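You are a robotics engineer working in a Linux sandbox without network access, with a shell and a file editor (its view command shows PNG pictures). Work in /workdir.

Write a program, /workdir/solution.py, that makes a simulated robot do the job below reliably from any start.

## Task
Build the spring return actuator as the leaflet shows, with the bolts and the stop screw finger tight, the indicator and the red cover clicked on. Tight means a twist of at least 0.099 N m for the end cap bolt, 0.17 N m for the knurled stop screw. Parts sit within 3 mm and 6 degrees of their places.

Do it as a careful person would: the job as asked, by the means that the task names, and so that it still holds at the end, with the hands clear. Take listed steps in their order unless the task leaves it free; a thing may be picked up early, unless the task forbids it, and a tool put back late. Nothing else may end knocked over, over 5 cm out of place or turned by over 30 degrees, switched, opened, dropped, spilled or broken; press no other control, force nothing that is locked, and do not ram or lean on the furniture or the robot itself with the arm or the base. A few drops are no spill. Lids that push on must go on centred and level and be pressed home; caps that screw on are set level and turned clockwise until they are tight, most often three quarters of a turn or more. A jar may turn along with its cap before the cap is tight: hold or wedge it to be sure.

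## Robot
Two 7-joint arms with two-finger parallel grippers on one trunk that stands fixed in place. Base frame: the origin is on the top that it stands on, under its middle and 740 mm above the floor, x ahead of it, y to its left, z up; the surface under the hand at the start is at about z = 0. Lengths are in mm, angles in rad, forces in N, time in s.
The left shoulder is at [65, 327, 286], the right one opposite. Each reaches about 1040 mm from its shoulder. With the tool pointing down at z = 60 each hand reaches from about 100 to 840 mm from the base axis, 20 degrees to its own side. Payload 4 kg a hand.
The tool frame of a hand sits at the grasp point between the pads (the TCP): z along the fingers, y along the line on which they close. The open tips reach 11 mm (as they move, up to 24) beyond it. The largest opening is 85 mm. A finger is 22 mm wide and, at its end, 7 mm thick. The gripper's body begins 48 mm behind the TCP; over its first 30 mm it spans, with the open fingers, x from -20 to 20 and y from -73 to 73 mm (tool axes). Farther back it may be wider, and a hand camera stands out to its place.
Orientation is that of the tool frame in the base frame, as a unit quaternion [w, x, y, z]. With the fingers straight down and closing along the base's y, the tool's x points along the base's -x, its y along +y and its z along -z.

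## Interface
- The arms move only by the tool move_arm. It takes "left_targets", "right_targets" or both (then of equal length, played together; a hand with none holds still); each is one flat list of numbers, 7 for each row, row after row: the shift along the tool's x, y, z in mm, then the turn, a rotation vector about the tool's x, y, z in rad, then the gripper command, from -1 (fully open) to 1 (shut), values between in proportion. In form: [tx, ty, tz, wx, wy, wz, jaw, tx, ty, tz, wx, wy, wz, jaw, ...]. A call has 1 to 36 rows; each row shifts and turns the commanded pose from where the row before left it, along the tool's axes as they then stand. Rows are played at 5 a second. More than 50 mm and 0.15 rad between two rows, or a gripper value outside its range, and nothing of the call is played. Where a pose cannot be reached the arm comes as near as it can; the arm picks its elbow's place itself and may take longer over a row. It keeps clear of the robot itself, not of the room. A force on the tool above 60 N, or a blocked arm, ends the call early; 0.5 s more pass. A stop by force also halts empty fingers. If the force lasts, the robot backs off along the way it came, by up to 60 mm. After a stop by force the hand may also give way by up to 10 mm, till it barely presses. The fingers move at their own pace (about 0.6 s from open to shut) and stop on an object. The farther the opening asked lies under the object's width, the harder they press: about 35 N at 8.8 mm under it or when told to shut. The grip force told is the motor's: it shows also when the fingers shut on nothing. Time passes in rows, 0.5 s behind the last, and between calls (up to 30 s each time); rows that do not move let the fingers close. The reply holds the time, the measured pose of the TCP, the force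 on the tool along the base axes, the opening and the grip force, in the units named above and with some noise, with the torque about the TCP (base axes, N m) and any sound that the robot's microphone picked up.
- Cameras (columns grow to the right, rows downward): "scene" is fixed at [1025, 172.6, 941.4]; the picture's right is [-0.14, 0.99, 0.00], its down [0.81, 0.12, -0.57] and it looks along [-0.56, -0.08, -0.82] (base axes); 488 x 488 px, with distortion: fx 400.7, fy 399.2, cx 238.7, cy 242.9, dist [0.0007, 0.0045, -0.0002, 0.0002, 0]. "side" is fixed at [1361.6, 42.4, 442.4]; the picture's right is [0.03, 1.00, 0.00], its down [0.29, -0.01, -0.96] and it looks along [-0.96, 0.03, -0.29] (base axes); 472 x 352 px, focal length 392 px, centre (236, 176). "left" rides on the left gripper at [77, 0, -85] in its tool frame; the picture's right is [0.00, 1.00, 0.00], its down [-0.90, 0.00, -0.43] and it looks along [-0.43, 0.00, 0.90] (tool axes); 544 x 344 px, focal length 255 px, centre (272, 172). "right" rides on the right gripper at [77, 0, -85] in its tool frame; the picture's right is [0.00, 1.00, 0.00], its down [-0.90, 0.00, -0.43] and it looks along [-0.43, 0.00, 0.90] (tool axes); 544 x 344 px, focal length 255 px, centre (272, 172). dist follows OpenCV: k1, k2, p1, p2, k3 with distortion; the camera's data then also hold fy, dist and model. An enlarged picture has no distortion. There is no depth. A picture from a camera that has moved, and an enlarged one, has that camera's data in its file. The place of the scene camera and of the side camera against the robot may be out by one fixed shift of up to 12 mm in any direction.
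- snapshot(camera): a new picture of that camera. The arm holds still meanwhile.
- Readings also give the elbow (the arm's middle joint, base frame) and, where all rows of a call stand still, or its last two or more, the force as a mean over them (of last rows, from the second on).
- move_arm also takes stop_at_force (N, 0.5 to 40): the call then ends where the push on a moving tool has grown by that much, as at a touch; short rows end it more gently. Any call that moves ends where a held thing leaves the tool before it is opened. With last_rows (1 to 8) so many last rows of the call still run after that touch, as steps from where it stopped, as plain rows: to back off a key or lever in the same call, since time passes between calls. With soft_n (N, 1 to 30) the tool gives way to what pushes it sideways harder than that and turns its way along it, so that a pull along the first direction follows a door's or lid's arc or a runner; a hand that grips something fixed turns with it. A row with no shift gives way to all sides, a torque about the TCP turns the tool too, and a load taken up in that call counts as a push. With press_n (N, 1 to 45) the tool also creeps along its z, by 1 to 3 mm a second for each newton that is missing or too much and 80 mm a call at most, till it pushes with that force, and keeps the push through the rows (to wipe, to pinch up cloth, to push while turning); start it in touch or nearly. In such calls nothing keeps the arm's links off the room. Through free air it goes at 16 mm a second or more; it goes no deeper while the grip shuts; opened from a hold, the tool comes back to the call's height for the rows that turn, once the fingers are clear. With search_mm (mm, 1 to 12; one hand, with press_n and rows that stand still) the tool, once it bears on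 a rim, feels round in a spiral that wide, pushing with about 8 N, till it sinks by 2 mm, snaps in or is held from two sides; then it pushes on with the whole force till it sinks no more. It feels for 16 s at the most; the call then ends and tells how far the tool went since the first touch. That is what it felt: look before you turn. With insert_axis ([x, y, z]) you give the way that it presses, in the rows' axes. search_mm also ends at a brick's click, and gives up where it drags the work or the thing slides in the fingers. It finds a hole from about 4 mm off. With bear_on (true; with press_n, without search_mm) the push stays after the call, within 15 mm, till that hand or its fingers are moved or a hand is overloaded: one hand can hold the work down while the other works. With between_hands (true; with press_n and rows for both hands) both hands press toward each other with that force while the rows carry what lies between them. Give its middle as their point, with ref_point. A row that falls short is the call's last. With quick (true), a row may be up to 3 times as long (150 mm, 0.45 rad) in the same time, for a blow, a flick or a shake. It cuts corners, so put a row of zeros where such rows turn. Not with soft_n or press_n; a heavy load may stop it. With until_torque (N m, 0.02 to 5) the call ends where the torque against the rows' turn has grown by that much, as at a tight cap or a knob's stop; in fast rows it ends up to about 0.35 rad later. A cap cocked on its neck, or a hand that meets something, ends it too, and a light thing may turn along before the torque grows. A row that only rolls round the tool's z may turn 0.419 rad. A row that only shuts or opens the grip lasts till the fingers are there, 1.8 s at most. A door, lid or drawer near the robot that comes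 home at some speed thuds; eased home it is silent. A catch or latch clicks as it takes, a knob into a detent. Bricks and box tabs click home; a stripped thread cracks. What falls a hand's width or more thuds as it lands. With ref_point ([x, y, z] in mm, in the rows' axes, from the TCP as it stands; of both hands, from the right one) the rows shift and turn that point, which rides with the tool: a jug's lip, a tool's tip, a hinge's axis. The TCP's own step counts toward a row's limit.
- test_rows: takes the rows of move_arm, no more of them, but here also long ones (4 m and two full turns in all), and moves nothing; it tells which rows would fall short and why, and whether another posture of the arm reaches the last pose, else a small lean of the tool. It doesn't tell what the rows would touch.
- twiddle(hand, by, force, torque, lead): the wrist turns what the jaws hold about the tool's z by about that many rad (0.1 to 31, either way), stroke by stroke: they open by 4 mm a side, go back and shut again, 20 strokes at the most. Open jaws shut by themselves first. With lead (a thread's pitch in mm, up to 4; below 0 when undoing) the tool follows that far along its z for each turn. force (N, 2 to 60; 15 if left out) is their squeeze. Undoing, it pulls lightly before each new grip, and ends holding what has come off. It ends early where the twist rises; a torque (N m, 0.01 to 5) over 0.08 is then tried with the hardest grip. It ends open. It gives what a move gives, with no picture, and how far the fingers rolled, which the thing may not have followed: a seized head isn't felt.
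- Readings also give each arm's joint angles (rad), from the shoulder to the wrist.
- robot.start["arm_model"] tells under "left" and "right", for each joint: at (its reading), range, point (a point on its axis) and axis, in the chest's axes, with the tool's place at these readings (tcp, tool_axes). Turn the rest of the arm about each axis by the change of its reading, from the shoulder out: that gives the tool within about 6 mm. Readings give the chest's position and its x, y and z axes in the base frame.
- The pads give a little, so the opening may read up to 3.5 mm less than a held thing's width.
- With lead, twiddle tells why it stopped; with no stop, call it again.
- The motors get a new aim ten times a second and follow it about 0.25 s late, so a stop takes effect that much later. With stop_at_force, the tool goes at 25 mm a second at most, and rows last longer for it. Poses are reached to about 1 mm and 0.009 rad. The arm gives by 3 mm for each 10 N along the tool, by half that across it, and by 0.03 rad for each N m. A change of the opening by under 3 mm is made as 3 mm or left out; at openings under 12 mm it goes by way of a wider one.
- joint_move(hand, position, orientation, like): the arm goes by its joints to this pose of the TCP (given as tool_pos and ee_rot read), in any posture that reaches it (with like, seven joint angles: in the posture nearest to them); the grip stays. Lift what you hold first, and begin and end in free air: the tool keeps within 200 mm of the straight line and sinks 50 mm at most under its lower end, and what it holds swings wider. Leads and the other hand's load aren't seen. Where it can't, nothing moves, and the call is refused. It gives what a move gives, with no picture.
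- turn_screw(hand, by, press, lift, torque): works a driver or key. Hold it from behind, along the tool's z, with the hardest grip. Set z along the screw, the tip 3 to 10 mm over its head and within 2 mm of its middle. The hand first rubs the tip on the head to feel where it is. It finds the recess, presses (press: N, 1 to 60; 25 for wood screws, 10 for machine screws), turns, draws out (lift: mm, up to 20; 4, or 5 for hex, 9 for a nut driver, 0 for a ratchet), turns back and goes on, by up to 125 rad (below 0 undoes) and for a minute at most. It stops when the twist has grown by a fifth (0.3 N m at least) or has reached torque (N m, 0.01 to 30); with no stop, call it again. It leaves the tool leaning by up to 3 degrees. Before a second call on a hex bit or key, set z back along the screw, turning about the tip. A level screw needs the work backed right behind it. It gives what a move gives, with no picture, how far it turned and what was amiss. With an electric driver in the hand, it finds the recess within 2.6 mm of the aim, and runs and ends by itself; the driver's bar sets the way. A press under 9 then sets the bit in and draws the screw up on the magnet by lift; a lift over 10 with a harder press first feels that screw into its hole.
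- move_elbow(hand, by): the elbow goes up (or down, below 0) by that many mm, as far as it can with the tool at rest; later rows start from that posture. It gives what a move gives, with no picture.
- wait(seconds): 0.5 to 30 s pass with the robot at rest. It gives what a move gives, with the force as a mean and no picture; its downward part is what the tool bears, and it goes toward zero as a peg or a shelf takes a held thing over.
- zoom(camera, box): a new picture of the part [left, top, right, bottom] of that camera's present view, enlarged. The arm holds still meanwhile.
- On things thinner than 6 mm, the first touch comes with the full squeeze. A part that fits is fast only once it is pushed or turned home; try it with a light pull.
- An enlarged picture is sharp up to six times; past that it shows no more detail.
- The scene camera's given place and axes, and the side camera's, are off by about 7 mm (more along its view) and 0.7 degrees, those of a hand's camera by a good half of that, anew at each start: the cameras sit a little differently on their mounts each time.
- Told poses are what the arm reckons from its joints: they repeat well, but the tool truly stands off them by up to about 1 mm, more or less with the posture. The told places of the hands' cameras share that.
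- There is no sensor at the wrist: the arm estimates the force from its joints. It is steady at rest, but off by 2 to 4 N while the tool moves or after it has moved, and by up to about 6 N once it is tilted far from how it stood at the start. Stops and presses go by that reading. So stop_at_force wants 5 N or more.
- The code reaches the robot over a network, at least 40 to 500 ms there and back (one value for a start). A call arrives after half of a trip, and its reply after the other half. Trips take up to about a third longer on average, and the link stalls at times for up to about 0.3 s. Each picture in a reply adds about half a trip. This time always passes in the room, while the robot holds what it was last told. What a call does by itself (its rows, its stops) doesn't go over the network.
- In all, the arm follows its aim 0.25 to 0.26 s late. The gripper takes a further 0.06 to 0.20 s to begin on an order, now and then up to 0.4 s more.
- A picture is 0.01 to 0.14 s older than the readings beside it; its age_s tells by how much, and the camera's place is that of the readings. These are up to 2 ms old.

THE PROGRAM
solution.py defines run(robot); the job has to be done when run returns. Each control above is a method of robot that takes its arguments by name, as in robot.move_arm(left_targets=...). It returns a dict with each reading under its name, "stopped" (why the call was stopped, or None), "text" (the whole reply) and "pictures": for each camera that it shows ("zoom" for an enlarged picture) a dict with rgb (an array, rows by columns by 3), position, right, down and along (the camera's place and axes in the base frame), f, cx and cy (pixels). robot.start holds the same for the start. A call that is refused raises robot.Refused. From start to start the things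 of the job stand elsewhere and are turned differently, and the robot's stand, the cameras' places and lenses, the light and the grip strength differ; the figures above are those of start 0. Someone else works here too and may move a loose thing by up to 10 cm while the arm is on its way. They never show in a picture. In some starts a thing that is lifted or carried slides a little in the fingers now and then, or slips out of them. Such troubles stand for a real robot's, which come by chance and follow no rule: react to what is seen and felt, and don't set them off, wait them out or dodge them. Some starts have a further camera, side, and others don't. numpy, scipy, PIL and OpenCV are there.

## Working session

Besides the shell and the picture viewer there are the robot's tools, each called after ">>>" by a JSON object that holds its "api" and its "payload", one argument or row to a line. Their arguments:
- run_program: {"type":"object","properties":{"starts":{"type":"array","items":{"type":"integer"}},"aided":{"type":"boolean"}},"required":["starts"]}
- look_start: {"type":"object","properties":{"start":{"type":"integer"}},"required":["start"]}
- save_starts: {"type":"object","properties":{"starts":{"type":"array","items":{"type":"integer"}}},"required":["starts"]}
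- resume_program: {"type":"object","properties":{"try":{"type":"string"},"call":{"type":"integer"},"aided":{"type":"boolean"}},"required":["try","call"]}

Start 0 reads:
clock: 0.0
left_tool_pos: [426.4, 337.3, 327.8]
left_ee_rot: [0.001, 0.0, 1.0, 0.0]
left_ft_force: [0.0, 0.0, 0.0]
left_moment: [0.0, 0.0, 0.0]
left_width: 85.2
left_finger_force: 0.1
left_joint angles: [2.091, -0.702, 1.344, 1.669, 0.684, 1.641, 2.384]
left_elbow: [201.9, 556.9, 611.0]
right_tool_pos: [373.2, -41.3, 345.4]
right_ee_rot: [-0.001, 0.0, 1.0, 0.0]
right_ft_force: [0.0, 0.0, 0.0]
right_moment: [0.0, 0.0, 0.0]
right_width: 85.2
right_finger_force: 0.1
right_joint angles: [0.635, 0.281, -0.147, 1.407, 0.04, 1.459, 2.361]
right_elbow: [156.0, -266.0, 690.1]
chest position: [-0.0, 0.0, 285.6]
chest axes: [[1.0, 0.0, 0.0], [0.0, 1.0, 0.0], [0.0, 0.0, 1.0]]
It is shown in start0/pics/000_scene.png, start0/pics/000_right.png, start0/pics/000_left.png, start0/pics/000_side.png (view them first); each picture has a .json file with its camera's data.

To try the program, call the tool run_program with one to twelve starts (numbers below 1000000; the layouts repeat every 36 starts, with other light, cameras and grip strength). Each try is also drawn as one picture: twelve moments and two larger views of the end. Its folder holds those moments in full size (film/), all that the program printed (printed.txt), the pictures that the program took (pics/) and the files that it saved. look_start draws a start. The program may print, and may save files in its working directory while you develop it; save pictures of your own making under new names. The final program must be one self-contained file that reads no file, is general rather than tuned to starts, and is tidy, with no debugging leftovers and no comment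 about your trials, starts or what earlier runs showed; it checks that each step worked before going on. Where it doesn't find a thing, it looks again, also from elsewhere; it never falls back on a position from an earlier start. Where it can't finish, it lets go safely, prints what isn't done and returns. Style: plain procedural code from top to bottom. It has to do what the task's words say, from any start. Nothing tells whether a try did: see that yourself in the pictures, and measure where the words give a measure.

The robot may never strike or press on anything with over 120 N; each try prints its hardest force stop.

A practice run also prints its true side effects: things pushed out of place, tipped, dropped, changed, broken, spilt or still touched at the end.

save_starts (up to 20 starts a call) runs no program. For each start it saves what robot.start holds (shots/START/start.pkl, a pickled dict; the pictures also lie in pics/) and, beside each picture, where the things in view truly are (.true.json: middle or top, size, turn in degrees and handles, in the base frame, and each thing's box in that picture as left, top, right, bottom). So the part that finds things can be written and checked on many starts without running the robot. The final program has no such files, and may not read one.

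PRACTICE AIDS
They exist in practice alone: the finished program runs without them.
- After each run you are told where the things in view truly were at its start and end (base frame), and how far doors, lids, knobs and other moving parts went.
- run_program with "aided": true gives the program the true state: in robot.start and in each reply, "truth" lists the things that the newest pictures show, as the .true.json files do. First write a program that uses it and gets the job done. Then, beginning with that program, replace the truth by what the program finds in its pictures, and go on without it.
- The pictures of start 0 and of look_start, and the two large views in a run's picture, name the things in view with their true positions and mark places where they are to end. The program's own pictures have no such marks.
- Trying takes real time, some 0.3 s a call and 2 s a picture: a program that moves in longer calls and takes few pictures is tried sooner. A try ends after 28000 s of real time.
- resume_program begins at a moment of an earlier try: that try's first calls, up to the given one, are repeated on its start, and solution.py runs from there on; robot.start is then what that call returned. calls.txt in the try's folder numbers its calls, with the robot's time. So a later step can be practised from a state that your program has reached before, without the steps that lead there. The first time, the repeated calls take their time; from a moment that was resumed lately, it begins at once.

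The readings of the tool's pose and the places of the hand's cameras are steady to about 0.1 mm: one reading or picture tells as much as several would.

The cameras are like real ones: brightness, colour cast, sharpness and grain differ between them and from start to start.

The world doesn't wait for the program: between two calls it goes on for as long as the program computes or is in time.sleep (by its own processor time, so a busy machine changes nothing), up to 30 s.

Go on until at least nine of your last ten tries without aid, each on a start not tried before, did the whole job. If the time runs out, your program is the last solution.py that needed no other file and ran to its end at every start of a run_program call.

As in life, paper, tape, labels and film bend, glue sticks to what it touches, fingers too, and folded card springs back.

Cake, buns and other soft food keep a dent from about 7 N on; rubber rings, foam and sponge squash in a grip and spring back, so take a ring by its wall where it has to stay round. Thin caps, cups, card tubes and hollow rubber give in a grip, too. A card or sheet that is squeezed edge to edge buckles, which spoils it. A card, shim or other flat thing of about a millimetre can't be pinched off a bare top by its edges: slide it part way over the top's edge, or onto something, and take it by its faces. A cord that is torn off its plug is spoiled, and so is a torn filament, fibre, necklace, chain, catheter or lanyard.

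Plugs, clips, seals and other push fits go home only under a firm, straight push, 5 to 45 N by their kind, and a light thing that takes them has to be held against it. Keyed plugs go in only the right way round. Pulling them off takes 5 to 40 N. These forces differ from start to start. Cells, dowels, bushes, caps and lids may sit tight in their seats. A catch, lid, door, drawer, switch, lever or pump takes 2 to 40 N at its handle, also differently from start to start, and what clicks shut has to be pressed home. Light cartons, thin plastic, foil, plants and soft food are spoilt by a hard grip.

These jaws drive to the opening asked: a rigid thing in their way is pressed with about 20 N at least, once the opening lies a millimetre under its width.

```bash
cd /workdir; ls -laR . | head -50; nproc; free -g; python3 -V; pip list 2>/dev/null
```

```text
.:
total 16
drwxr-xr-x  4 agent agent 4096 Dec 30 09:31 .
drwxr-xr-x 22 root  root  4096 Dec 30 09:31 ..
drwxr-xr-x  2 agent agent 4096 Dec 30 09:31 pics
drwxr-xr-x  3 agent agent 4096 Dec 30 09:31 start0

./pics:
total 8
drwxr-xr-x 2 agent agent 4096 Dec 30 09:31 .
drwxr-xr-x 4 agent agent 4096 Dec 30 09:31 ..

./start0:
total 12
drwxr-xr-x 3 agent agent 4096 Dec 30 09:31 .
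drwxr-xr-x 4 agent agent 4096 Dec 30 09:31 ..
drwxr-xr-x 2 agent agent 4096 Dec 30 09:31 pics

./start0/pics:
total 1196
drwxr-xr-x 2 agent agent   4096 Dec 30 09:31 .
drwxr-xr-x 3 agent agent   4096 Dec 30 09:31 ..
-rw-r--r-- 1 agent agent    193 Jan  1  1970 000_left.json
-rw-r--r-- 1 agent agent 304219 Jan  1  1970 000_left.png
-rw-r--r-- 1 agent agent    194 Jan  1  1970 000_right.json
-rw-r--r-- 1 agent agent 269927 Jan  1  1970 000_right.png
-rw-r--r-- 1 agent agent    272 Jan  1  1970 000_scene.json
-rw-r--r-- 1 agent agent 322582 Jan  1  1970 000_scene.png
-rw-r--r-- 1 agent agent    194 Jan  1  1970 000_side.json
-rw-r--r-- 1 agent agent 296992 Jan  1  1970 000_side.png
2
               total        used        free      shared  buff/cache   available
Mem:               3           0           3           0           0           3
Swap:              0           0           0
Python 3.13.15
```

View /workdir/start0/pics/000_scene.png

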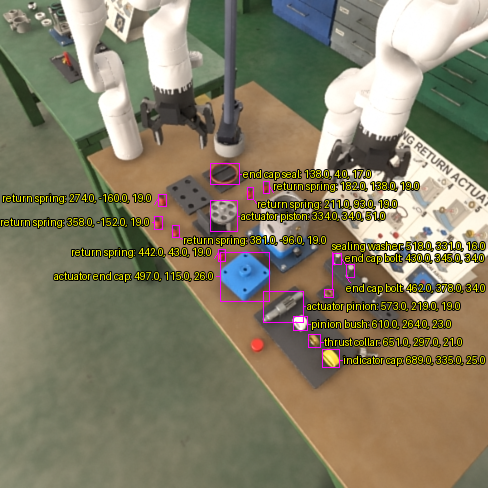

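View /workdir/start0/pics/000_right.png

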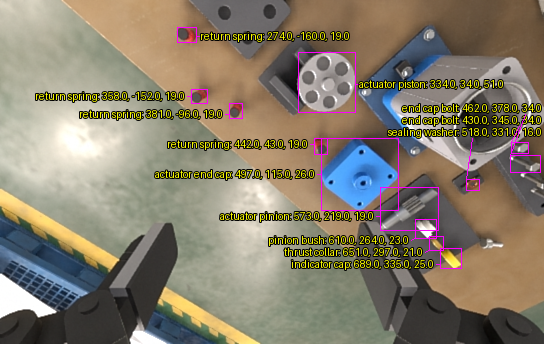

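View /workdir/start0/pics/000_left.png

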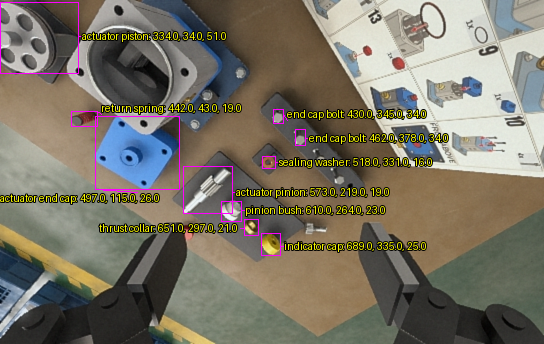

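View /workdir/start0/pics/000_side.png

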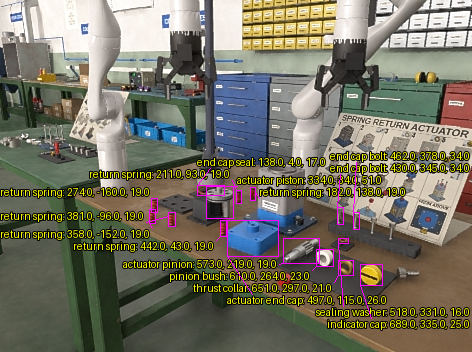

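>>> {"api": "save_starts", "payload": {
  "starts": [0,1,2,3,4,5,6,7,8,9,10,11,12,13,14,15,16,17,18,19]
}}

```text
shots/0: start.pkl, pics/000_scene.true.json, pics/000_right.true.json, pics/000_left.true.json, pics/000_side.true.json
shots/1: start.pkl, pics/000_scene.true.json, pics/000_right.true.json, pics/000_left.true.json, pics/000_side.true.json
shots/2: start.pkl, pics/000_scene.true.json, pics/000_right.true.json, pics/000_left.true.json, pics/000_side.true.json
shots/3: start.pkl, pics/000_scene.true.json, pics/000_right.true.json, pics/000_left.true.json, pics/000_side.true.json
shots/4: start.pkl, pics/000_scene.true.json, pics/000_right.true.json, pics/000_left.true.json, pics/000_side.true.json
shots/5: start.pkl, pics/000_scene.true.json, pics/000_right.true.json, pics/000_left.true.json, pics/000_side.true.json
shots/6: start.pkl, pics/000_scene.true.json, pics/000_right.true.json, pics/000_left.true.json, pics/000_side.true.json
shots/7: start.pkl, pics/000_scene.true.json, pics/000_right.true.json, pics/000_left.true.json, pics/000_side.true.json
shots/8: start.pkl, pics/000_scene.true.json, pics/000_right.true.json, pics/000_left.true.json, pics/000_side.true.json
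shots/9: start.pkl, pics/000_scene.true.json, pics/000_right.true.json, pics/000_left.true.json, pics/000_side.true.json
shots/10: start.pkl, pics/000_scene.true.json, pics/000_right.true.json, pics/000_left.true.json, pics/000_side.true.json
shots/11: start.pkl, pics/000_scene.true.json, pics/000_right.true.json, pics/000_left.true.json, pics/000_side.true.json
shots/12: start.pkl, pics/000_scene.true.json, pics/000_right.true.json, pics/000_left.true.json, pics/000_side.true.json
shots/13: start.pkl, pics/000_scene.true.json, pics/000_right.true.json, pics/000_left.true.json, pics/000_side.true.json
shots/14: start.pkl, pics/000_scene.true.json, pics/000_right.true.json, pics/000_left.true.json, pics/000_side.true.json
shots/15: start.pkl, pics/000_scene.true.json, pics/000_right.true.json, pics/000_left.true.json, pics/000_side.true.json
shots/16: start.pkl, pics/000_scene.true.json, pics/000_right.true.json, pics/000_left.true.json, pics/000_side.true.json
shots/17: start.pkl, pics/000_scene.true.json, pics/000_right.true.json, pics/000_left.true.json, pics/000_side.true.json
shots/18: start.pkl, pics/000_scene.true.json, pics/000_right.true.json, pics/000_left.true.json, pics/000_side.true.json
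shots/19: start.pkl, pics/000_scene.true.json, pics/000_right.true.json, pics/000_left.true.json, pics/000_side.true.json
```

```bash
cd /workdir; cat start0/pics/*.json; ls; ls shots/0 shots/0/*; python3 -c "
import numpy, scipy, cv2, PIL; print(numpy.__version__, scipy.__version__, cv2.__version__, PIL.__version__)"; python3 -c "import matplotlib"; python3 -c "import torch"; python3 -c "import sklearn"; which gcc g++ cc
```

```text
{"position": [349.3, 337.9, 411.6], "right": [0.0007, 1.0, -0.0009], "down": [0.9011, -0.0001, 0.4335], "along": [0.4336, -0.001, -0.9011], "f": 254.8, "cx": 272.0, "cy": 172.0, "age_s": 0.048}{"position": [296.3, -41.3, 429.7], "right": [0.0013, 1.0, -0.0009], "down": [0.9025, -0.0007, 0.4307], "along": [0.4307, -0.0014, -0.9025], "f": 254.8, "cx": 272.0, "cy": 172.0, "age_s": 0.051}{"position": [1025.0, 172.6, 941.4], "right": [-0.1435, 0.9896, 0.0], "down": [0.814, 0.118, -0.5687], "along": [-0.5628, -0.0816, -0.8225], "f": 400.7, "cx": 238.7, "cy": 242.9, "fy": 399.2, "dist": [0.0007, 0.0045, -0.0002, 0.0002, 0], "model": "radial", "age_s": 0.056}{"position": [1361.6, 42.4, 442.4], "right": [0.0342, 0.9994, 0.0], "down": [0.2885, -0.0099, -0.9574], "along": [-0.9569, 0.0328, -0.2886], "f": 391.9, "cx": 236.0, "cy": 176.0, "age_s": 0.081}pics
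shots
start0
shots/0/start.pkl

shots/0:
pics
start.pkl

shots/0/pics:
000_left.json
000_left.png
000_left.true.json
000_right.json
000_right.png
000_right.true.json
000_scene.json
000_scene.png
000_scene.true.json
000_side.json
000_side.png
000_side.true.json
2.3.5 1.16.1 4.12.0 12.3.0Traceback (most recent call last):
  File "<string>", line 1, in <module>
    import matplotlib
ModuleNotFoundError: No module named 'matplotlib'
Traceback (most recent call last):
  File "<string>", line 1, in <module>
    import torch
ModuleNotFoundError: No module named 'torch'
Traceback (most recent call last):
  File "<string>", line 1, in <module>
    import sklearn
ModuleNotFoundError: No module named 'sklearn'
which: no gcc in (/usr/local/sbin:/usr/local/bin:/usr/sbin:/usr/bin:/sbin:/bin)
which: no g++ in (/usr/local/sbin:/usr/local/bin:/usr/sbin:/usr/bin:/sbin:/bin)
which: no cc in (/usr/local/sbin:/usr/local/bin:/usr/sbin:/usr/bin:/sbin:/bin)
```

```bash
cd /workdir; for f in shots/0/pics/*.true.json; do echo $f; cat $f; echo; done | cut -c1-6000; python3 -c "
import pickle
d=pickle.load(open('shots/0/start.pkl','rb'))
for k,v in d.items():
    if k=='pictures':
        for c,p in v.items(): print(c,{a:(b if a!='rgb' else b.shape) for a,b in p.items()})
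    else: print(k,v)
"
```

```text
shots/0/pics/000_left.true.json
{"time_s": 0.0, "things": [{"name": "actuator pinion", "centre": [573.0, 219.0, 19.0], "size": [26.0, 26.0, 122.0], "yaw": 45.0, "tilt": 90, "foot_top_z": [6.0, 32.0], "box": [183, 166, 232, 213]}, {"name": "pinion bush", "centre": [610.0, 264.0, 23.0], "size": [33.0, 33.0, 22.0], "yaw": 45.0, "tilt": 90, "foot_top_z": [6.0, 39.0], "box": [221, 201, 241, 221]}, {"name": "thrust collar", "centre": [651.0, 297.0, 21.0], "size": [29.0, 29.0, 8.0], "yaw": 45.0, "tilt": 90, "foot_top_z": [6.0, 35.0], "box": [244, 219, 258, 235]}, {"name": "actuator piston", "centre": [334.0, 34.0, 51.0], "size": [74.0, 74.0, 83.0], "yaw": 74.0, "tilt": 0, "foot_top_z": [9.0, 92.0], "box": [0, 2, 78, 73]}, {"name": "return spring", "centre": [358.0, -152.0, 19.0], "size": [16.0, 16.0, 38.0], "yaw": 172.0, "tilt": 0, "foot_top_z": [0.0, 38.0]}, {"name": "return spring", "centre": [182.0, 138.0, 19.0], "size": [16.0, 16.0, 38.0], "yaw": 29.0, "tilt": 0, "foot_top_z": [0.0, 38.0]}, {"name": "return spring", "centre": [211.0, 93.0, 19.0], "size": [16.0, 16.0, 38.0], "yaw": 28.0, "tilt": 0, "foot_top_z": [0.0, 38.0]}, {"name": "return spring", "centre": [381.0, -96.0, 19.0], "size": [16.0, 16.0, 38.0], "yaw": 130.0, "tilt": 0, "foot_top_z": [0.0, 38.0]}, {"name": "return spring", "centre": [442.0, 43.0, 19.0], "size": [16.0, 16.0, 38.0], "yaw": 138.0, "tilt": 0, "foot_top_z": [0.0, 38.0], "box": [71, 111, 97, 126]}, {"name": "return spring", "centre": [274.0, -160.0, 19.0], "size": [16.0, 16.0, 38.0], "yaw": -136.0, "tilt": 0, "foot_top_z": [0.0, 38.0]}, {"name": "end cap seal", "centre": [138.0, 4.0, 17.0], "size": [88.0, 88.0, 4.0], "yaw": 45.0, "tilt": 0, "foot_top_z": [15.0, 19.0]}, {"name": "actuator end cap", "centre": [497.0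, 115.0, 26.0], "size": [96.0, 96.0, 51.0], "yaw": -38.0, "tilt": 0, "foot_top_z": [0.0, 52.0], "box": [95, 116, 179, 189]}, {"name": "sealing washer", "centre": [518.0, 331.0, 16.0], "size": [20.0, 20.0, 3.0], "yaw": 45.0, "tilt": 0, "foot_top_z": [14.0, 17.0], "box": [262, 156, 275, 168]}, {"name": "indicator cap", "centre": [689.0, 335.0, 25.0], "size": [37.0, 37.0, 16.0], "yaw": 45.0, "tilt": 90, "foot_top_z": [6.0, 43.0], "box": [261, 233, 280, 255]}, {"name": "end cap bolt", "centre": [430.0, 345.0, 34.0], "size": [13.0, 15.0, 60.0], "yaw": 45.0, "tilt": 0, "foot_top_z": [4.0, 64.0], "box": [273, 109, 283, 123]}, {"name": "end cap bolt", "centre": [462.0, 378.0, 34.0], "size": [13.0, 15.0, 60.0], "yaw": 45.0, "tilt": 0, "foot_top_z": [4.0, 64.0], "box": [295, 129, 305, 145]}]}
shots/0/pics/000_right.true.json
{"time_s": 0.0, "things": [{"name": "actuator pinion", "centre": [573.0, 219.0, 19.0], "size": [26.0, 26.0, 122.0], "yaw": 45.0, "tilt": 90, "foot_top_z": [6.0, 32.0], "box": [380, 187, 438, 230]}, {"name": "pinion bush", "centre": [610.0, 264.0, 23.0], "size": [33.0, 33.0, 22.0], "yaw": 45.0, "tilt": 90, "foot_top_z": [6.0, 39.0], "box": [415, 219, 436, 238]}, {"name": "thrust collar", "centre": [651.0, 297.0, 21.0], "size": [29.0, 29.0, 8.0], "yaw": 45.0, "tilt": 90, "foot_top_z": [6.0, 35.0], "box": [429, 236, 443, 250]}, {"name": "actuator piston", "centre": [334.0, 34.0, 51.0], "size": [74.0, 74.0, 83.0], "yaw": 74.0, "tilt": 0, "foot_top_z": [9.0, 92.0], "box": [298, 52, 355, 112]}, {"name": "return spring", "centre": [358.0, -152.0, 19.0], "size": [16.0, 16.0, 38.0], "yaw": 172.0, "tilt": 0, "foot_top_z": [0.0, 38.0], "box": [191, 89, 207, 103]}, {"name": "return spring", "centre": [182.0, 138.0, 19.0], "size": [16.0, 16.0, 38.0], "yaw": 29.0, "tilt": 0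, "foot_top_z": [0.0, 38.0]}, {"name": "return spring", "centre": [211.0, 93.0, 19.0], "size": [16.0, 16.0, 38.0], "yaw": 28.0, "tilt": 0, "foot_top_z": [0.0, 38.0]}, {"name": "return spring", "centre": [381.0, -96.0, 19.0], "size": [16.0, 16.0, 38.0], "yaw": 130.0, "tilt": 0, "foot_top_z": [0.0, 38.0], "box": [229, 103, 242, 118]}, {"name": "return spring", "centre": [442.0, 43.0, 19.0], "size": [16.0, 16.0, 38.0], "yaw": 138.0, "tilt": 0, "foot_top_z": [0.0, 38.0], "box": [314, 138, 327, 154]}, {"name": "return spring", "centre": [274.0, -160.0, 19.0], "size": [16.0, 16.0, 38.0], "yaw": -136.0, "tilt": 0, "foot_top_z": [0.0, 38.0], "box": [177, 27, 196, 42]}, {"name": "end cap seal", "centre": [138.0, 4.0, 17.0], "size": [88.0, 88.0, 4.0], "yaw": 45.0, "tilt": 0, "foot_top_z": [15.0, 19.0]}, {"name": "actuator end cap", "centre": [497.0, 115.0, 26.0], "size": [96.0, 96.0, 51.0], "yaw": -38.0, "tilt": 0, "foot_top_z": [0.0, 52.0], "box": [321, 138, 398, 210]}, {"name": "sealing washer", "centre": [518.0, 331.0, 16.0], "size": [20.0, 20.0, 3.0], "yaw": 45.0, "tilt": 0, "foot_top_z": [14.0, 17.0], "box": [466, 179, 479, 190]}, {"name": "indicator cap", "centre": [689.0, 335.0, 25.0], "size": [37.0, 37.0, 16.0], "yaw": 45.0, "tilt": 90, "foot_top_z": [6.0, 43.0], "box": [440, 248, 461, 268]}, {"name": "end cap bolt", "centre": [430.0, 345.0, 34.0], "size": [13.0, 15.0, 60.0], "yaw": 45.0, "tilt": 0, "foot_top_z": [4.0, 64.0], "box": [511, 142, 528, 153]}, {"name": "end cap bolt", "centre": [462.0, 378.0, 34.0], "size": [13.0, 15.0, 60.0], "yaw": 45.0, "tilt": 0, "foot_top_z": [4.0, 64.0], "box": [510, 155, 540, 172]}]}
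shots/0/pics/000_scene.true.json
{"time_s": 0.0, "things": [{"name": "actuator pinion", "centre": [573.0, 219.0, 19.0], "size": [26.0, 26.0, 122.0], "yaw": 45.0, "tilt": 90, "foot_top_z": [6.0, 32.0], "box": [263, 291, 303, 322]}, {"name": "pinion bush", "centre": [610.0, 264.0, 23.0], "size": [33.0, 33.0, 22.0], "yaw": 45.0, "tilt": 90, "foot_top_z": [6.0, 39.0], "box": [293, 316, 307, 330]}, {"name": "thrust collar", "centre": [651.0, 297.0, 21.0], "size": [29.0, 29.0, 8.0], "yaw": 45.0, "tilt": 90, "foot_top_z": [6.0, 35.0], "box": [308, 334, 320, 347]}, {"name": "actuator piston", "centre": [334.0, 34.0, 51.0], "size": [74.0, 74.0, 83.0], "yaw": 74.0, "tilt": 0, "foot_top_z": [9.0, 92.0], "box": [210, 200, 237, 231]}, {"name": "return spring", "centre": [358.0, -152.0, 19.0], "size": [16.0, 16.0, 38.0], "yaw": 172.0, "tilt": 0, "foot_top_z": [0.0, 38.0], "box": [154, 216, 162, 229]}, {"name": "return spring", "centre": [182.0, 138.0, 19.0], "size": [16.0, 16.0, 38.0], "yaw": 29.0, "tilt": 0, "foot_top_z": [0.0, 38.0], "box": [263, 181, 269, 193]}, {"name": "return spring", "centre": [211.0, 93.0, 19.0], "size": [16.0, 16.0, 38.0], "yaw": 28.0, "tilt": 0, "foot_top_z": [0.0, 38.0], "box": [247, 187, 253, 199]}, {"name": "return spring", "centre": [381.0, -96.0, 19.0], "size": [16.0, 16.0, 38.0], "yaw": 130.0, "tilt": 0, "foot_top_z": [0.0, 38.0], "box": [172, 225, 179, 237]}, {"name": "return spring", "centre": [442.0, 43.0, 19.0], "size": [16.0, 16.0, 38.0], "yaw": 138.0, "tilt": 0, "foot_top_z": [0.0, 38.0], "box": [218, 249, 225, 261]}, {"name": "return spring", "centre": [274.0, -160.0, 19.0], "size": [16.0, 16.0, 38.0], "yaw": -136.0, "tilt": 0, "foot_top_z": [0.0, 38.0], "box": [158, 194, 166, 206]}, {"name": "end cap seal", "centre": [138.0, 4.0, 17.0], "size":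 [88.0, 88.0, 4.0], "yaw": 45.0, "tilt": 0, "foot_top_z": [15.0, 19.0], "box": [210, 163, 239, 184]}, {"name": "actuator end cap", "centre": [497.0, 115.0, 26.0], "size": [96.0, 96.0, 51.0], "yaw": -38.0, "tilt": 0, "foot_top_z": [0.0, 52.0], "box": [220, 252, 269, 301]}, {"name": "sealing washer", "centre": [518.0, 331.0, 16.0], "size": [20.0, 20.0, 3.0], "yaw": 45.0, "tilt": 0, "foot_top_z": [14.0, 17.0], "box": [324, 289, 333, 297]}, {"name": "indicator cap", "centre": [689.0, 335.0, 25.0], "size": [37.0, 37.0, 16.0], "yaw": 45.0, "tilt": 90, "foot_top_z": [6.0, 43.0], "box": [322, 349, 339, 367]}, {"name": "end cap bolt", "centre": [430.0, 345.0, 34.0], "size": [13.0, 15.0, 60.0], "yaw": 45.0, "tilt": 0, "foot_top_z": [4.0, 64.0], "box": [333, 253, 341, 264]}, {"name": "end cap bolt", "centre": [462.0, 378.0, 34.0], "size": [13.0, 15.0, 60.0], "yaw": 45.0, "tilt": 0, "foot_top_z": [4.0, 64.0], "box": [346, 264, 354, 277]}]}
shots/0/pics/000_side.true.json
{"time_s": 0.0, "things": [{"name": "actuator pinion", "centre": [573.0, 219.0, 19.0], "size": [26.0, 26.0, 122.0], "yaw": 45.0, "tilt": 90, "foot_top_z": [6.0, 32.0], "box": [283, 238, 319, 263]}, {"name": "pinion bush", "centre": [610.0, 264.0, 23.0], "size": [33.0, 33.0, 22.0], "yaw": 45.0, "tilt": 90, "foot_top_z": [6.0, 39.0], "box": [316, 249, 333, 266]}, {"name": "thrust collar", "centre": [651.0, 297.0, 21.0], "size": [29.0, 29.0, 8.0], "yaw": 45.0, "tilt": 90, "foot_top_z": [6.0, 35.0], "box": [338, 260, 353, 275]}, {"name": "actuator piston", "centre": [334.0, 34.0, 51.0], "size": [74.0, 74.0, 83.0], "yaw": 74.0, "tilt": 0, "foot_top_z": [9.0, 92.0], "box": [206, 186, 233, 218]}, {"name": "return spring", "centre": [358.0, -152.0, 19.0], "size": [16.0, 16.0, 38.0], "yaw": 172.0, "tilt": 0, "foot_top_z": [0.0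, 38.0], "box": [149, 209, 155, 223]}, {"name": "return spring", "centre": [182.0, 138.0, 19.0], "size": [16.0, 16.0, 38.0], "yaw": 29.0, "tilt": 0, "foot_top_z": [0.0, 38.0], "box": [250, 187, 255, 200]}, {"name": "return spring", "centre": [211.0, 93.0, 19.0], "size": [16.0, 16.0, 38.0], "yaw": 28.0, "tilt": 0, "foot_top_z": [0.0, 38.0], "box": [236, 190, 241, 203]}, {"name": "return spring", "centre": [381.0, -96.0, 19.0], "size": [16.0, 16.0, 38.0], "yaw": 130.0, "tilt": 0, "foot_top_z": [0.0, 38.0], "box": [168, 212, 175, 226]}, {"name": "return spring", "centre": [442.0, 43.0, 19.0], "size": [16.0, 16.0, 38.0], "yaw": 138.0, "tilt": 0, "foot_top_z": [0.0, 38.0], "box": [220, 220, 226, 236]}, {"name": "return spring", "centre": [274.0, -160.0, 19.0], "size": [16.0, 16.0, 38.0], "yaw": -136.0, "tilt": 0, "foot_top_z": [0.0, 38.0], "box": [151, 198, 157, 212]}, {"name": "end cap seal", "centre": [138.0, 4.0, 17.0], "size": [88.0, 88.0, 4.0], "yaw": 45.0, "tilt": 0, "foot_top_z": [15.0, 19.0], "box": [197, 185, 224, 195]}, {"name": "actuator end cap", "centre": [497.0, 115.0, 26.0], "size": [96.0, 96.0, 51.0], "yaw": -38.0, "tilt": 0, "foot_top_z": [0.0, 52.0], "box": [227, 220, 278, 256]}, {"name": "sealing washer", "centre": [518.0, 331.0, 16.0], "size": [20.0, 20.0, 3.0], "yaw": 45.0, "tilt": 0, "foot_top_z": [14.0, 17.0], "box": [338, 238, 348, 243]}, {"name": "indicator cap", "centre": [689.0, 335.0, 25.0], "size": [37.0, 37.0, 16.0], "yaw": 45.0, "tilt": 90, "foot_top_z": [6.0, 43.0], "box": [360, 264, 382, 285]}, {"name": "end cap bolt", "centre": [430.0, 345.0, 34.0], "size": [13.0, 15.0, 60.0], "yaw": 45.0, "tilt": 0, "foot_top_z": [4.0, 64.0], "box": [337, 207, 343, 224]}, {"name": "end cap bolt", "centre": [462.0, 378.0, 34.0], "size": [13.0, 15.0, 60.0], "yaw":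 45.0, "tilt": 0, "foot_top_z": [4.0, 64.0], "box": [353, 212, 359, 229]}]}
stopped None
text clock: 0.0
left_tool_pos: [426.4, 337.3, 327.8]
left_ee_rot: [0.001, 0.0, 1.0, 0.0]
left_ft_force: [0.0, 0.0, 0.0]
left_moment: [0.0, 0.0, 0.0]
left_width: 85.2
left_finger_force: 0.1
left_joint angles: [2.091, -0.702, 1.344, 1.669, 0.684, 1.641, 2.384]
left_elbow: [201.9, 556.9, 611.0]
right_tool_pos: [373.2, -41.3, 345.4]
right_ee_rot: [-0.001, 0.0, 1.0, 0.0]
right_ft_force: [0.0, 0.0, 0.0]
right_moment: [0.0, 0.0, 0.0]
right_width: 85.2
right_finger_force: 0.1
right_joint angles: [0.635, 0.281, -0.147, 1.407, 0.04, 1.459, 2.361]
right_elbow: [156.0, -266.0, 690.1]
chest position: [-0.0, 0.0, 285.6]
chest axes: [[1.0, 0.0, 0.0], [0.0, 1.0, 0.0], [0.0, 0.0, 1.0]]
clock 0.0
left_tool_pos [426.4, 337.3, 327.8]
left_ee_rot [0.001, 0.0, 1.0, 0.0]
left_ft_force [0.0, 0.0, 0.0]
left_moment [0.0, 0.0, 0.0]
left_width 85.2
left_finger_force 0.1
left_joint angles [2.091, -0.702, 1.344, 1.669, 0.684, 1.641, 2.384]
left_elbow [201.9, 556.9, 611.0]
right_tool_pos [373.2, -41.3, 345.4]
right_ee_rot [-0.001, 0.0, 1.0, 0.0]
right_ft_force [0.0, 0.0, 0.0]
right_moment [0.0, 0.0, 0.0]
right_width 85.2
right_finger_force 0.1
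right_joint angles [0.635, 0.281, -0.147, 1.407, 0.04, 1.459, 2.361]
right_elbow [156.0, -266.0, 690.1]
chest position [-0.0, 0.0, 285.6]
chest axes [[1.0, 0.0, 0.0], [0.0, 1.0, 0.0], [0.0, 0.0, 1.0]]
scene {'position': array([1025. ,  172.6,  941.4]), 'right': array([-0.1435,  0.9896,  0.    ]), 'down': array([ 0.814 ,  0.118 , -0.5687]), 'along': array([-0.5628, -0.0816, -0.8225]), 'f': 400.7, 'cx': 238.7, 'cy': 242.9, 'fy': 399.2, 'dist': array([ 0.0007,  0.0045, -0.0002,  0.0002,  0.    ]), 'model': 'radial', 'age_s': 0.056, 'rgb': (488, 488, 3)}
right {'position': array([296.3, -41.3, 429.7]), 'right': array([ 1.3e-03,  1.0e+00, -9.0e-04]), 'down': array([ 9.025e-01, -7.000e-04,  4.307e-01]), 'along': array([ 0.4307, -0.0014, -0.9025]), 'f': 254.8, 'cx': 272.0, 'cy': 172.0, 'age_s': 0.051, 'rgb': (344, 544, 3)}
left {'position': array([349.3, 337.9, 411.6]), 'right': array([ 7.e-04,  1.e+00, -9.e-04]), 'down': array([ 9.011e-01, -1.000e-04,  4.335e-01]), 'along': array([ 0.4336, -0.001 , -0.9011]), 'f': 254.8, 'cx': 272.0, 'cy': 172.0, 'age_s': 0.048, 'rgb': (344, 544, 3)}
side {'position': array([1361.6,   42.4,  442.4]), 'right': array([0.0342, 0.9994, 0.    ]), 'down': array([ 0.2885, -0.0099, -0.9574]), 'along': array([-0.9569,  0.0328, -0.2886]), 'f': 391.9, 'cx': 236.0, 'cy': 176.0, 'age_s': 0.081, 'rgb': (352, 472, 3)}
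arm_model {'left': {'at': [2.09178, -0.70232, 1.34373, 1.66784, 0.68365, 1.64009, 2.3836], 'range': [[-3.05433, 3.05433], [-2.19911, 2.19911], [-3.05433, 3.05433], [0.03491, 2.53073], [-3.05433, 3.05433], [-2.04204, 2.04204], [-3.05433, 3.05433]], 'point': [[60.0, 330.0, -128.3], [64.7, 327.3, 0.0], [137.8, 442.0, 160.6], [201.9, 556.5, 325.2], [349.3, 410.3, 344.0], [426.0, 337.6, 351.5], [426.1, 337.4, 184.0]], 'axis': [[0.0, 0.0, -1.0], [0.8674, -0.4977, 0.0], [0.3215, 0.5603, 0.7633], [0.5654, 0.533, -0.6294], [0.7248, -0.6853, 0.0708], [0.687, 0.7267, 0.0008], [0.0016, -0.0005, -1.0]], 'slides': [False, False, False, False, False, False, False], 'tcp': [426.4, 337.3, 42.0], 'tool_axes': [[-1.0, -0.0007, -0.0016], [-0.0007, 1.0, -0.0005], [0.0016, -0.0005, -1.0]]}, 'right': {'at': [0.63513, 0.281, -0.14626, 1.40656, 0.03997, 1.4584, 2.36143], 'range': [[-3.05433, 3.05433], [-2.19911, 2.19911], [-3.05433, 3.05433], [0.03491, 2.53073], [-3.05433, 3.05433], [-2.04204, 2.04204], [-3.05433, 3.05433]], 'point': [[60.0, -330.0, -128.3], [63.2, -334.3, 0.0], [113.9, -304.9, 202.2], [156.4, -265.7, 404.6], [299.2, -115.5, 381.1], [373.8, -41.3, 369.1], [373.4, -41.3, 201.7]], 'axis': [[0.0, 0.0, 1.0], [-0.5932, 0.805, 0.0], [-0.2232, -0.1645, -0.9608], [-0.6996, 0.7134, 0.0404], [-0.7061, -0.6989, 0.1135], [-0.7034, 0.7108, 0.0008], [0.0016, 0.0005, 1.0]], 'slides': [False, False, False, False, False, False, False], 'tcp': [373.2, -41.3, 59.6], 'tool_axes': [[-1.0, -0.0001, 0.0016], [-0.0001, 1.0, -0.0005], [-0.0016, -0.0005, -1.0]]}}
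```

```bash
cd /workdir; mkdir -p v; cat > mont.py <<'E'
import sys
from PIL import Image, ImageDraw
def mont(files,out,cols=4,scale=1.0,labels=None):
    ims=[Image.open(f).convert('RGB') if isinstance(f,str) else f for f in files]
    w=int(max(i.width for i in ims)*scale);h=int(max(i.height for i in ims)*scale)
    rows=(len(ims)+cols-1)//cols
    M=Image.new('RGB',(w*cols,h*rows))
    for k,i in enumerate(ims):
        j=i.resize((int(i.width*scale),int(i.height*scale)),Image.LANCZOS) if scale!=1 else i.copy()
        l=labels[k] if labels else (files[k][-28:] if isinstance(files[k],str) else '')
        d=ImageDraw.Draw(j); d.rectangle((0,0,6*len(l)+4,12),fill=(0,0,0)); d.text((2,0),l,fill=(255,255,0))
        M.paste(j,((k%cols)*w,(k//cols)*h))
    M.save(out)
if __name__=='__main__':
    mont(sys.argv[4:],sys.argv[1],int(sys.argv[2]),float(sys.argv[3]))
E
python3 mont.py v/a.png 4 1 shots/{0,1,2,3,4,5,6,7,8,9,10,11}/pics/000_scene.png
```

```text
(no output)
```

View /workdir/v/a.png

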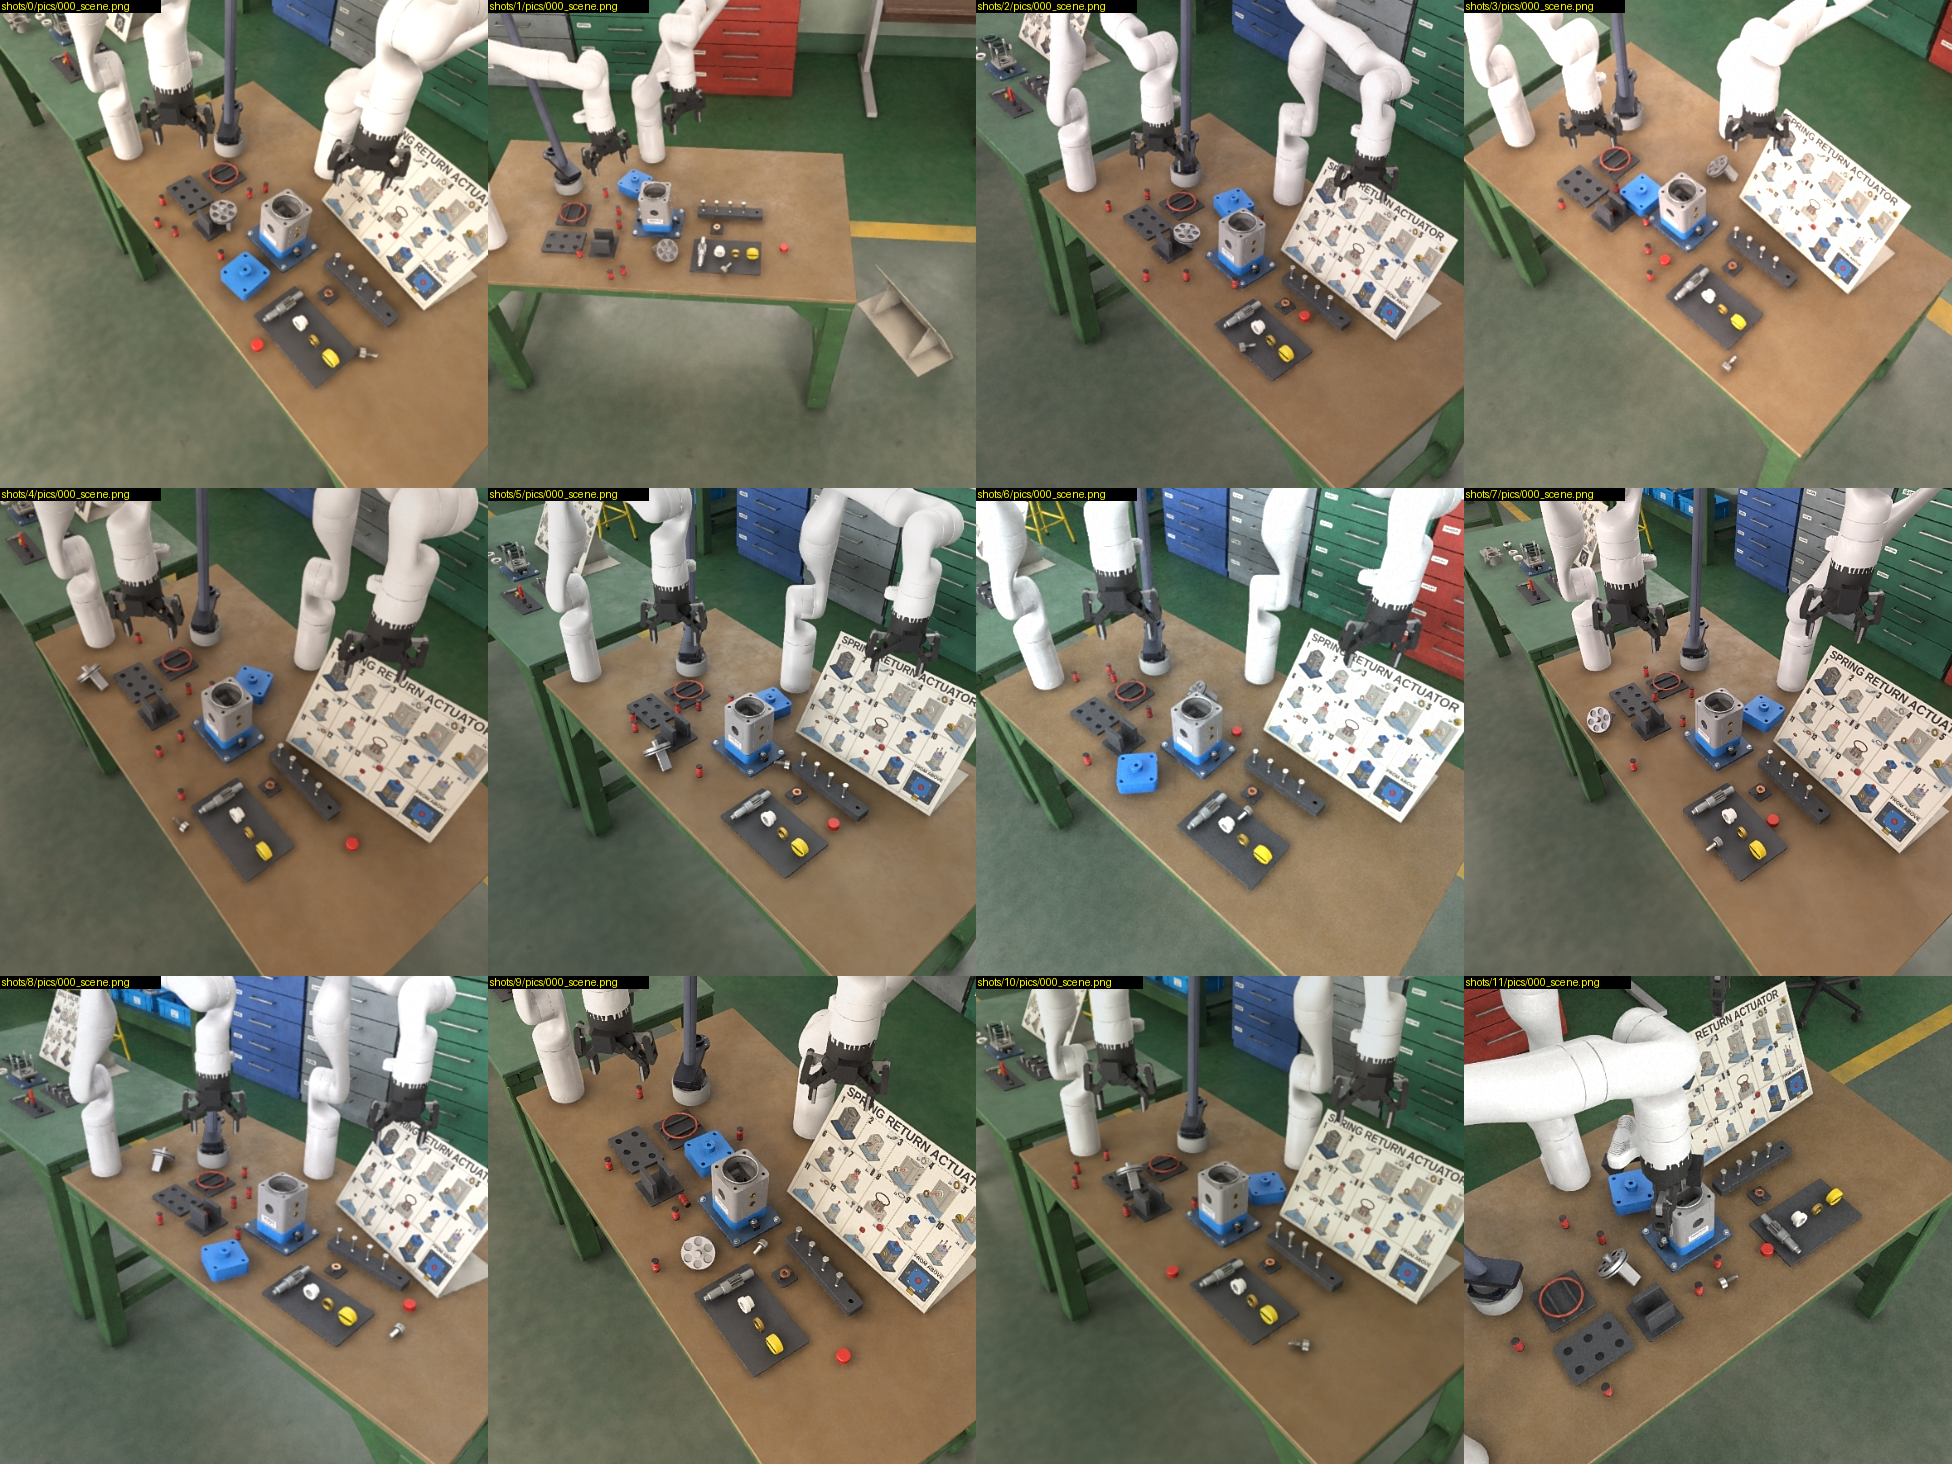

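```bash
cd /workdir; cat > solution.py <<'E'
import numpy as np
from PIL import Image
def run(robot):
    n=0
    def z(cam,box):
        nonlocal n
        r=robot.zoom(camera=cam,box=box)
        p=r['pictures']['zoom']
        print(n,cam,box,p['rgb'].shape,{k:v for k,v in p.items() if k!='rgb'})
        n+=1
    z('side',[300,100,472,272])
    z('side',[300,110,390,200])
    z('side',[380,110,470,200])
    z('side',[300,170,390,260])
    z('side',[380,170,470,260])
    z('side',[130,140,330,290])
    z('scene',[240,180,330,280])
    r=robot.snapshot(camera='left')
    print(r['text'])
    print(r.keys())
E
```

```text
(no output)
```

>>> {"api": "run_program", "payload": {
  "starts": [0]
}}

```text
start 0: the program ran to its end; ended at 2 s after 8 calls; force stops 0; side effects: none; picture: runs/002_start0/film.png
truly, at the start (base frame, mm): actuator pinion middle [573.0, 219.0, 19.0], turned 45.0 degrees; pinion bush middle [610.0, 264.0, 23.0], turned 45.0 degrees; thrust collar middle [651.0, 297.0, 21.0], turned 45.0 degrees; actuator piston middle [334.0, 34.0, 51.0], turned 74.0 degrees; return spring middle [358.0, -152.0, 19.0], turned 172.0 degrees; return spring middle [182.0, 138.0, 19.0], turned 29.0 degrees; return spring middle [211.0, 93.0, 19.0], turned 28.0 degrees; return spring middle [381.0, -96.0, 19.0], turned 130.0 degrees; return spring middle [442.0, 43.0, 19.0], turned 138.0 degrees; return spring middle [274.0, -160.0, 19.0], turned -136.0 degrees; end cap seal middle [138.0, 4.0, 17.0], turned 45.0 degrees; actuator end cap middle [497.0, 115.0, 26.0], turned -38.0 degrees; sealing washer middle [518.0, 331.0, 16.0], turned 45.0 degrees; indicator cap middle [689.0, 335.0, 25.0], turned 45.0 degrees; end cap bolt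 middle [430.0, 345.0, 34.0], turned 45.0 degrees; end cap bolt middle [462.0, 378.0, 34.0], turned 45.0 degrees
truly, at the end (base frame, mm): actuator pinion middle [573.0, 219.0, 19.0], turned 45.0 degrees; pinion bush middle [610.0, 264.0, 23.0], turned 45.0 degrees; thrust collar middle [651.0, 297.0, 21.0], turned 45.0 degrees; actuator piston middle [334.0, 34.0, 51.0], turned 74.0 degrees; return spring middle [358.0, -152.0, 19.0], turned 172.0 degrees; return spring middle [182.0, 138.0, 19.0], turned 29.0 degrees; return spring middle [211.0, 93.0, 19.0], turned 28.0 degrees; return spring middle [381.0, -96.0, 19.0], turned 130.0 degrees; return spring middle [442.0, 43.0, 19.0], turned 138.0 degrees; return spring middle [274.0, -160.0, 19.0], turned -136.0 degrees; end cap seal middle [138.0, 4.0, 17.0], turned 45.0 degrees; actuator end cap middle [497.0, 115.0, 26.0], turned -38.0 degrees; sealing washer middle [518.0, 331.0, 16.0], turned 45.0 degrees; indicator cap middle [689.0, 335.0, 25.0], turned 45.0 degrees; end cap bolt middle [430.0, 345.0, 34.0], turned 45.0 degrees; end cap bolt middle [462.0, 378.0, 34.0], turned 45.0 degrees
0 side [300, 100, 472, 272] (352, 472, 3) {'position': array([1361.6,   42.4,  442.4]), 'right': array([0.0342, 0.9994, 0.    ]), 'down': array([ 0.2885, -0.0099, -0.9574]), 'along': array([-0.9569,  0.0328, -0.2886]), 'f': 802.0, 'cx': -11.0, 'cy': 155.5, 'age_s': 0.067}
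1 side [300, 110, 390, 200] (352, 472, 3) {'position': array([1361.6,   42.4,  442.4]), 'right': array([0.0342, 0.9994, 0.    ]), 'down': array([ 0.2885, -0.0099, -0.9574]), 'along': array([-0.9569,  0.0328, -0.2886]), 'f': 1532.7, 'cx': -190.3, 'cy': 258.1, 'age_s': 0.05}
2 side [380, 110, 470, 200] (352, 472, 3) {'position': array([1361.6,   42.4,  442.4]), 'right': array([0.0342, 0.9994, 0.    ]), 'down': array([ 0.2885, -0.0099, -0.9574]), 'along': array([-0.9569,  0.0328, -0.2886]), 'f': 1532.7, 'cx': -451.0, 'cy': 258.1, 'age_s': 0.072}
3 side [300, 170, 390, 260] (352, 472, 3) {'position': array([1361.6,   42.4,  442.4]), 'right': array([0.0342, 0.9994, 0.    ]), 'down': array([ 0.2885, -0.0099, -0.9574]), 'along': array([-0.9569,  0.0328, -0.2886]), 'f': 1532.7, 'cx': -190.3, 'cy': 23.5, 'age_s': 0.054}
4 side [380, 170, 470, 260] (352, 472, 3) {'position': array([1361.6,   42.4,  442.4]), 'right': array([0.0342, 0.9994, 0.    ]), 'down': array([ 0.2885, -0.0099, -0.9574]), 'along': array([-0.9569,  0.0328, -0.2886]), 'f': 1532.7, 'cx': -451.0, 'cy': 23.5, 'age_s': 0.057}
5 side [130, 140, 330, 290] (352, 472, 3) {'position': array([1361.6,   42.4,  442.4]), 'right': array([0.0342, 0.9994, 0.    ]), 'down': array([ 0.2885, -0.0099, -0.9574]), 'along': array([-0.9569,  0.0328, -0.2886]), 'f': 919.6, 'cx': 250.1, 'cy': 84.5, 'age_s': 0.116}
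6 scene [240, 180, 330, 280] (488, 488, 3) {'position': array([1025. ,  172.6,  941.4]), 'right': array([-0.1435,  0.9896,  0.    ]), 'down': array([ 0.814 ,  0.118 , -0.5687]), 'along': array([-0.5628, -0.0816, -0.8225]), 'f': 1948.1, 'cx': 18.8, 'cy': 306.7, 'age_s': 0.103}
taken
dict_keys(['stopped', 'text', 'taken', 'pictures'])
```

```bash
cd /workdir; ls -R runs | head -60; cat runs/002_start0/calls.txt
```

```text
runs:
002_start0

runs/002_start0:
calls.txt
film
film.png
pics
printed.txt
solution.py

runs/002_start0/film:
00_0s.png
01_0s.png
02_0s.png
03_0s.png
04_0s.png
05_0s.png
06_2s.png
07_2s.png
08_2s.png
09_2s.png
10_2s.png
11_2s.png

runs/002_start0/pics:
000_left.json
000_left.png
000_right.json
000_right.png
000_scene.json
000_scene.png
000_side.json
000_side.png
001_zoom.json
001_zoom.png
002_zoom.json
002_zoom.png
003_zoom.json
003_zoom.png
004_zoom.json
004_zoom.png
005_zoom.json
005_zoom.png
006_zoom.json
006_zoom.png
007_zoom.json
007_zoom.png
008_left.json
008_left.png
1 0.1 s zoom
2 0.4 s zoom
3 0.7 s zoom
4 0.9 s zoom
5 1.2 s zoom
6 1.4 s zoom
7 1.7 s zoom
8 2.0 s snapshot
```

```bash
cd /workdir; python3 mont.py v/a.png 3 1.4 runs/002_start0/pics/00{1,2,3,4,5,6}_zoom.png
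```

```text
(no output)
```

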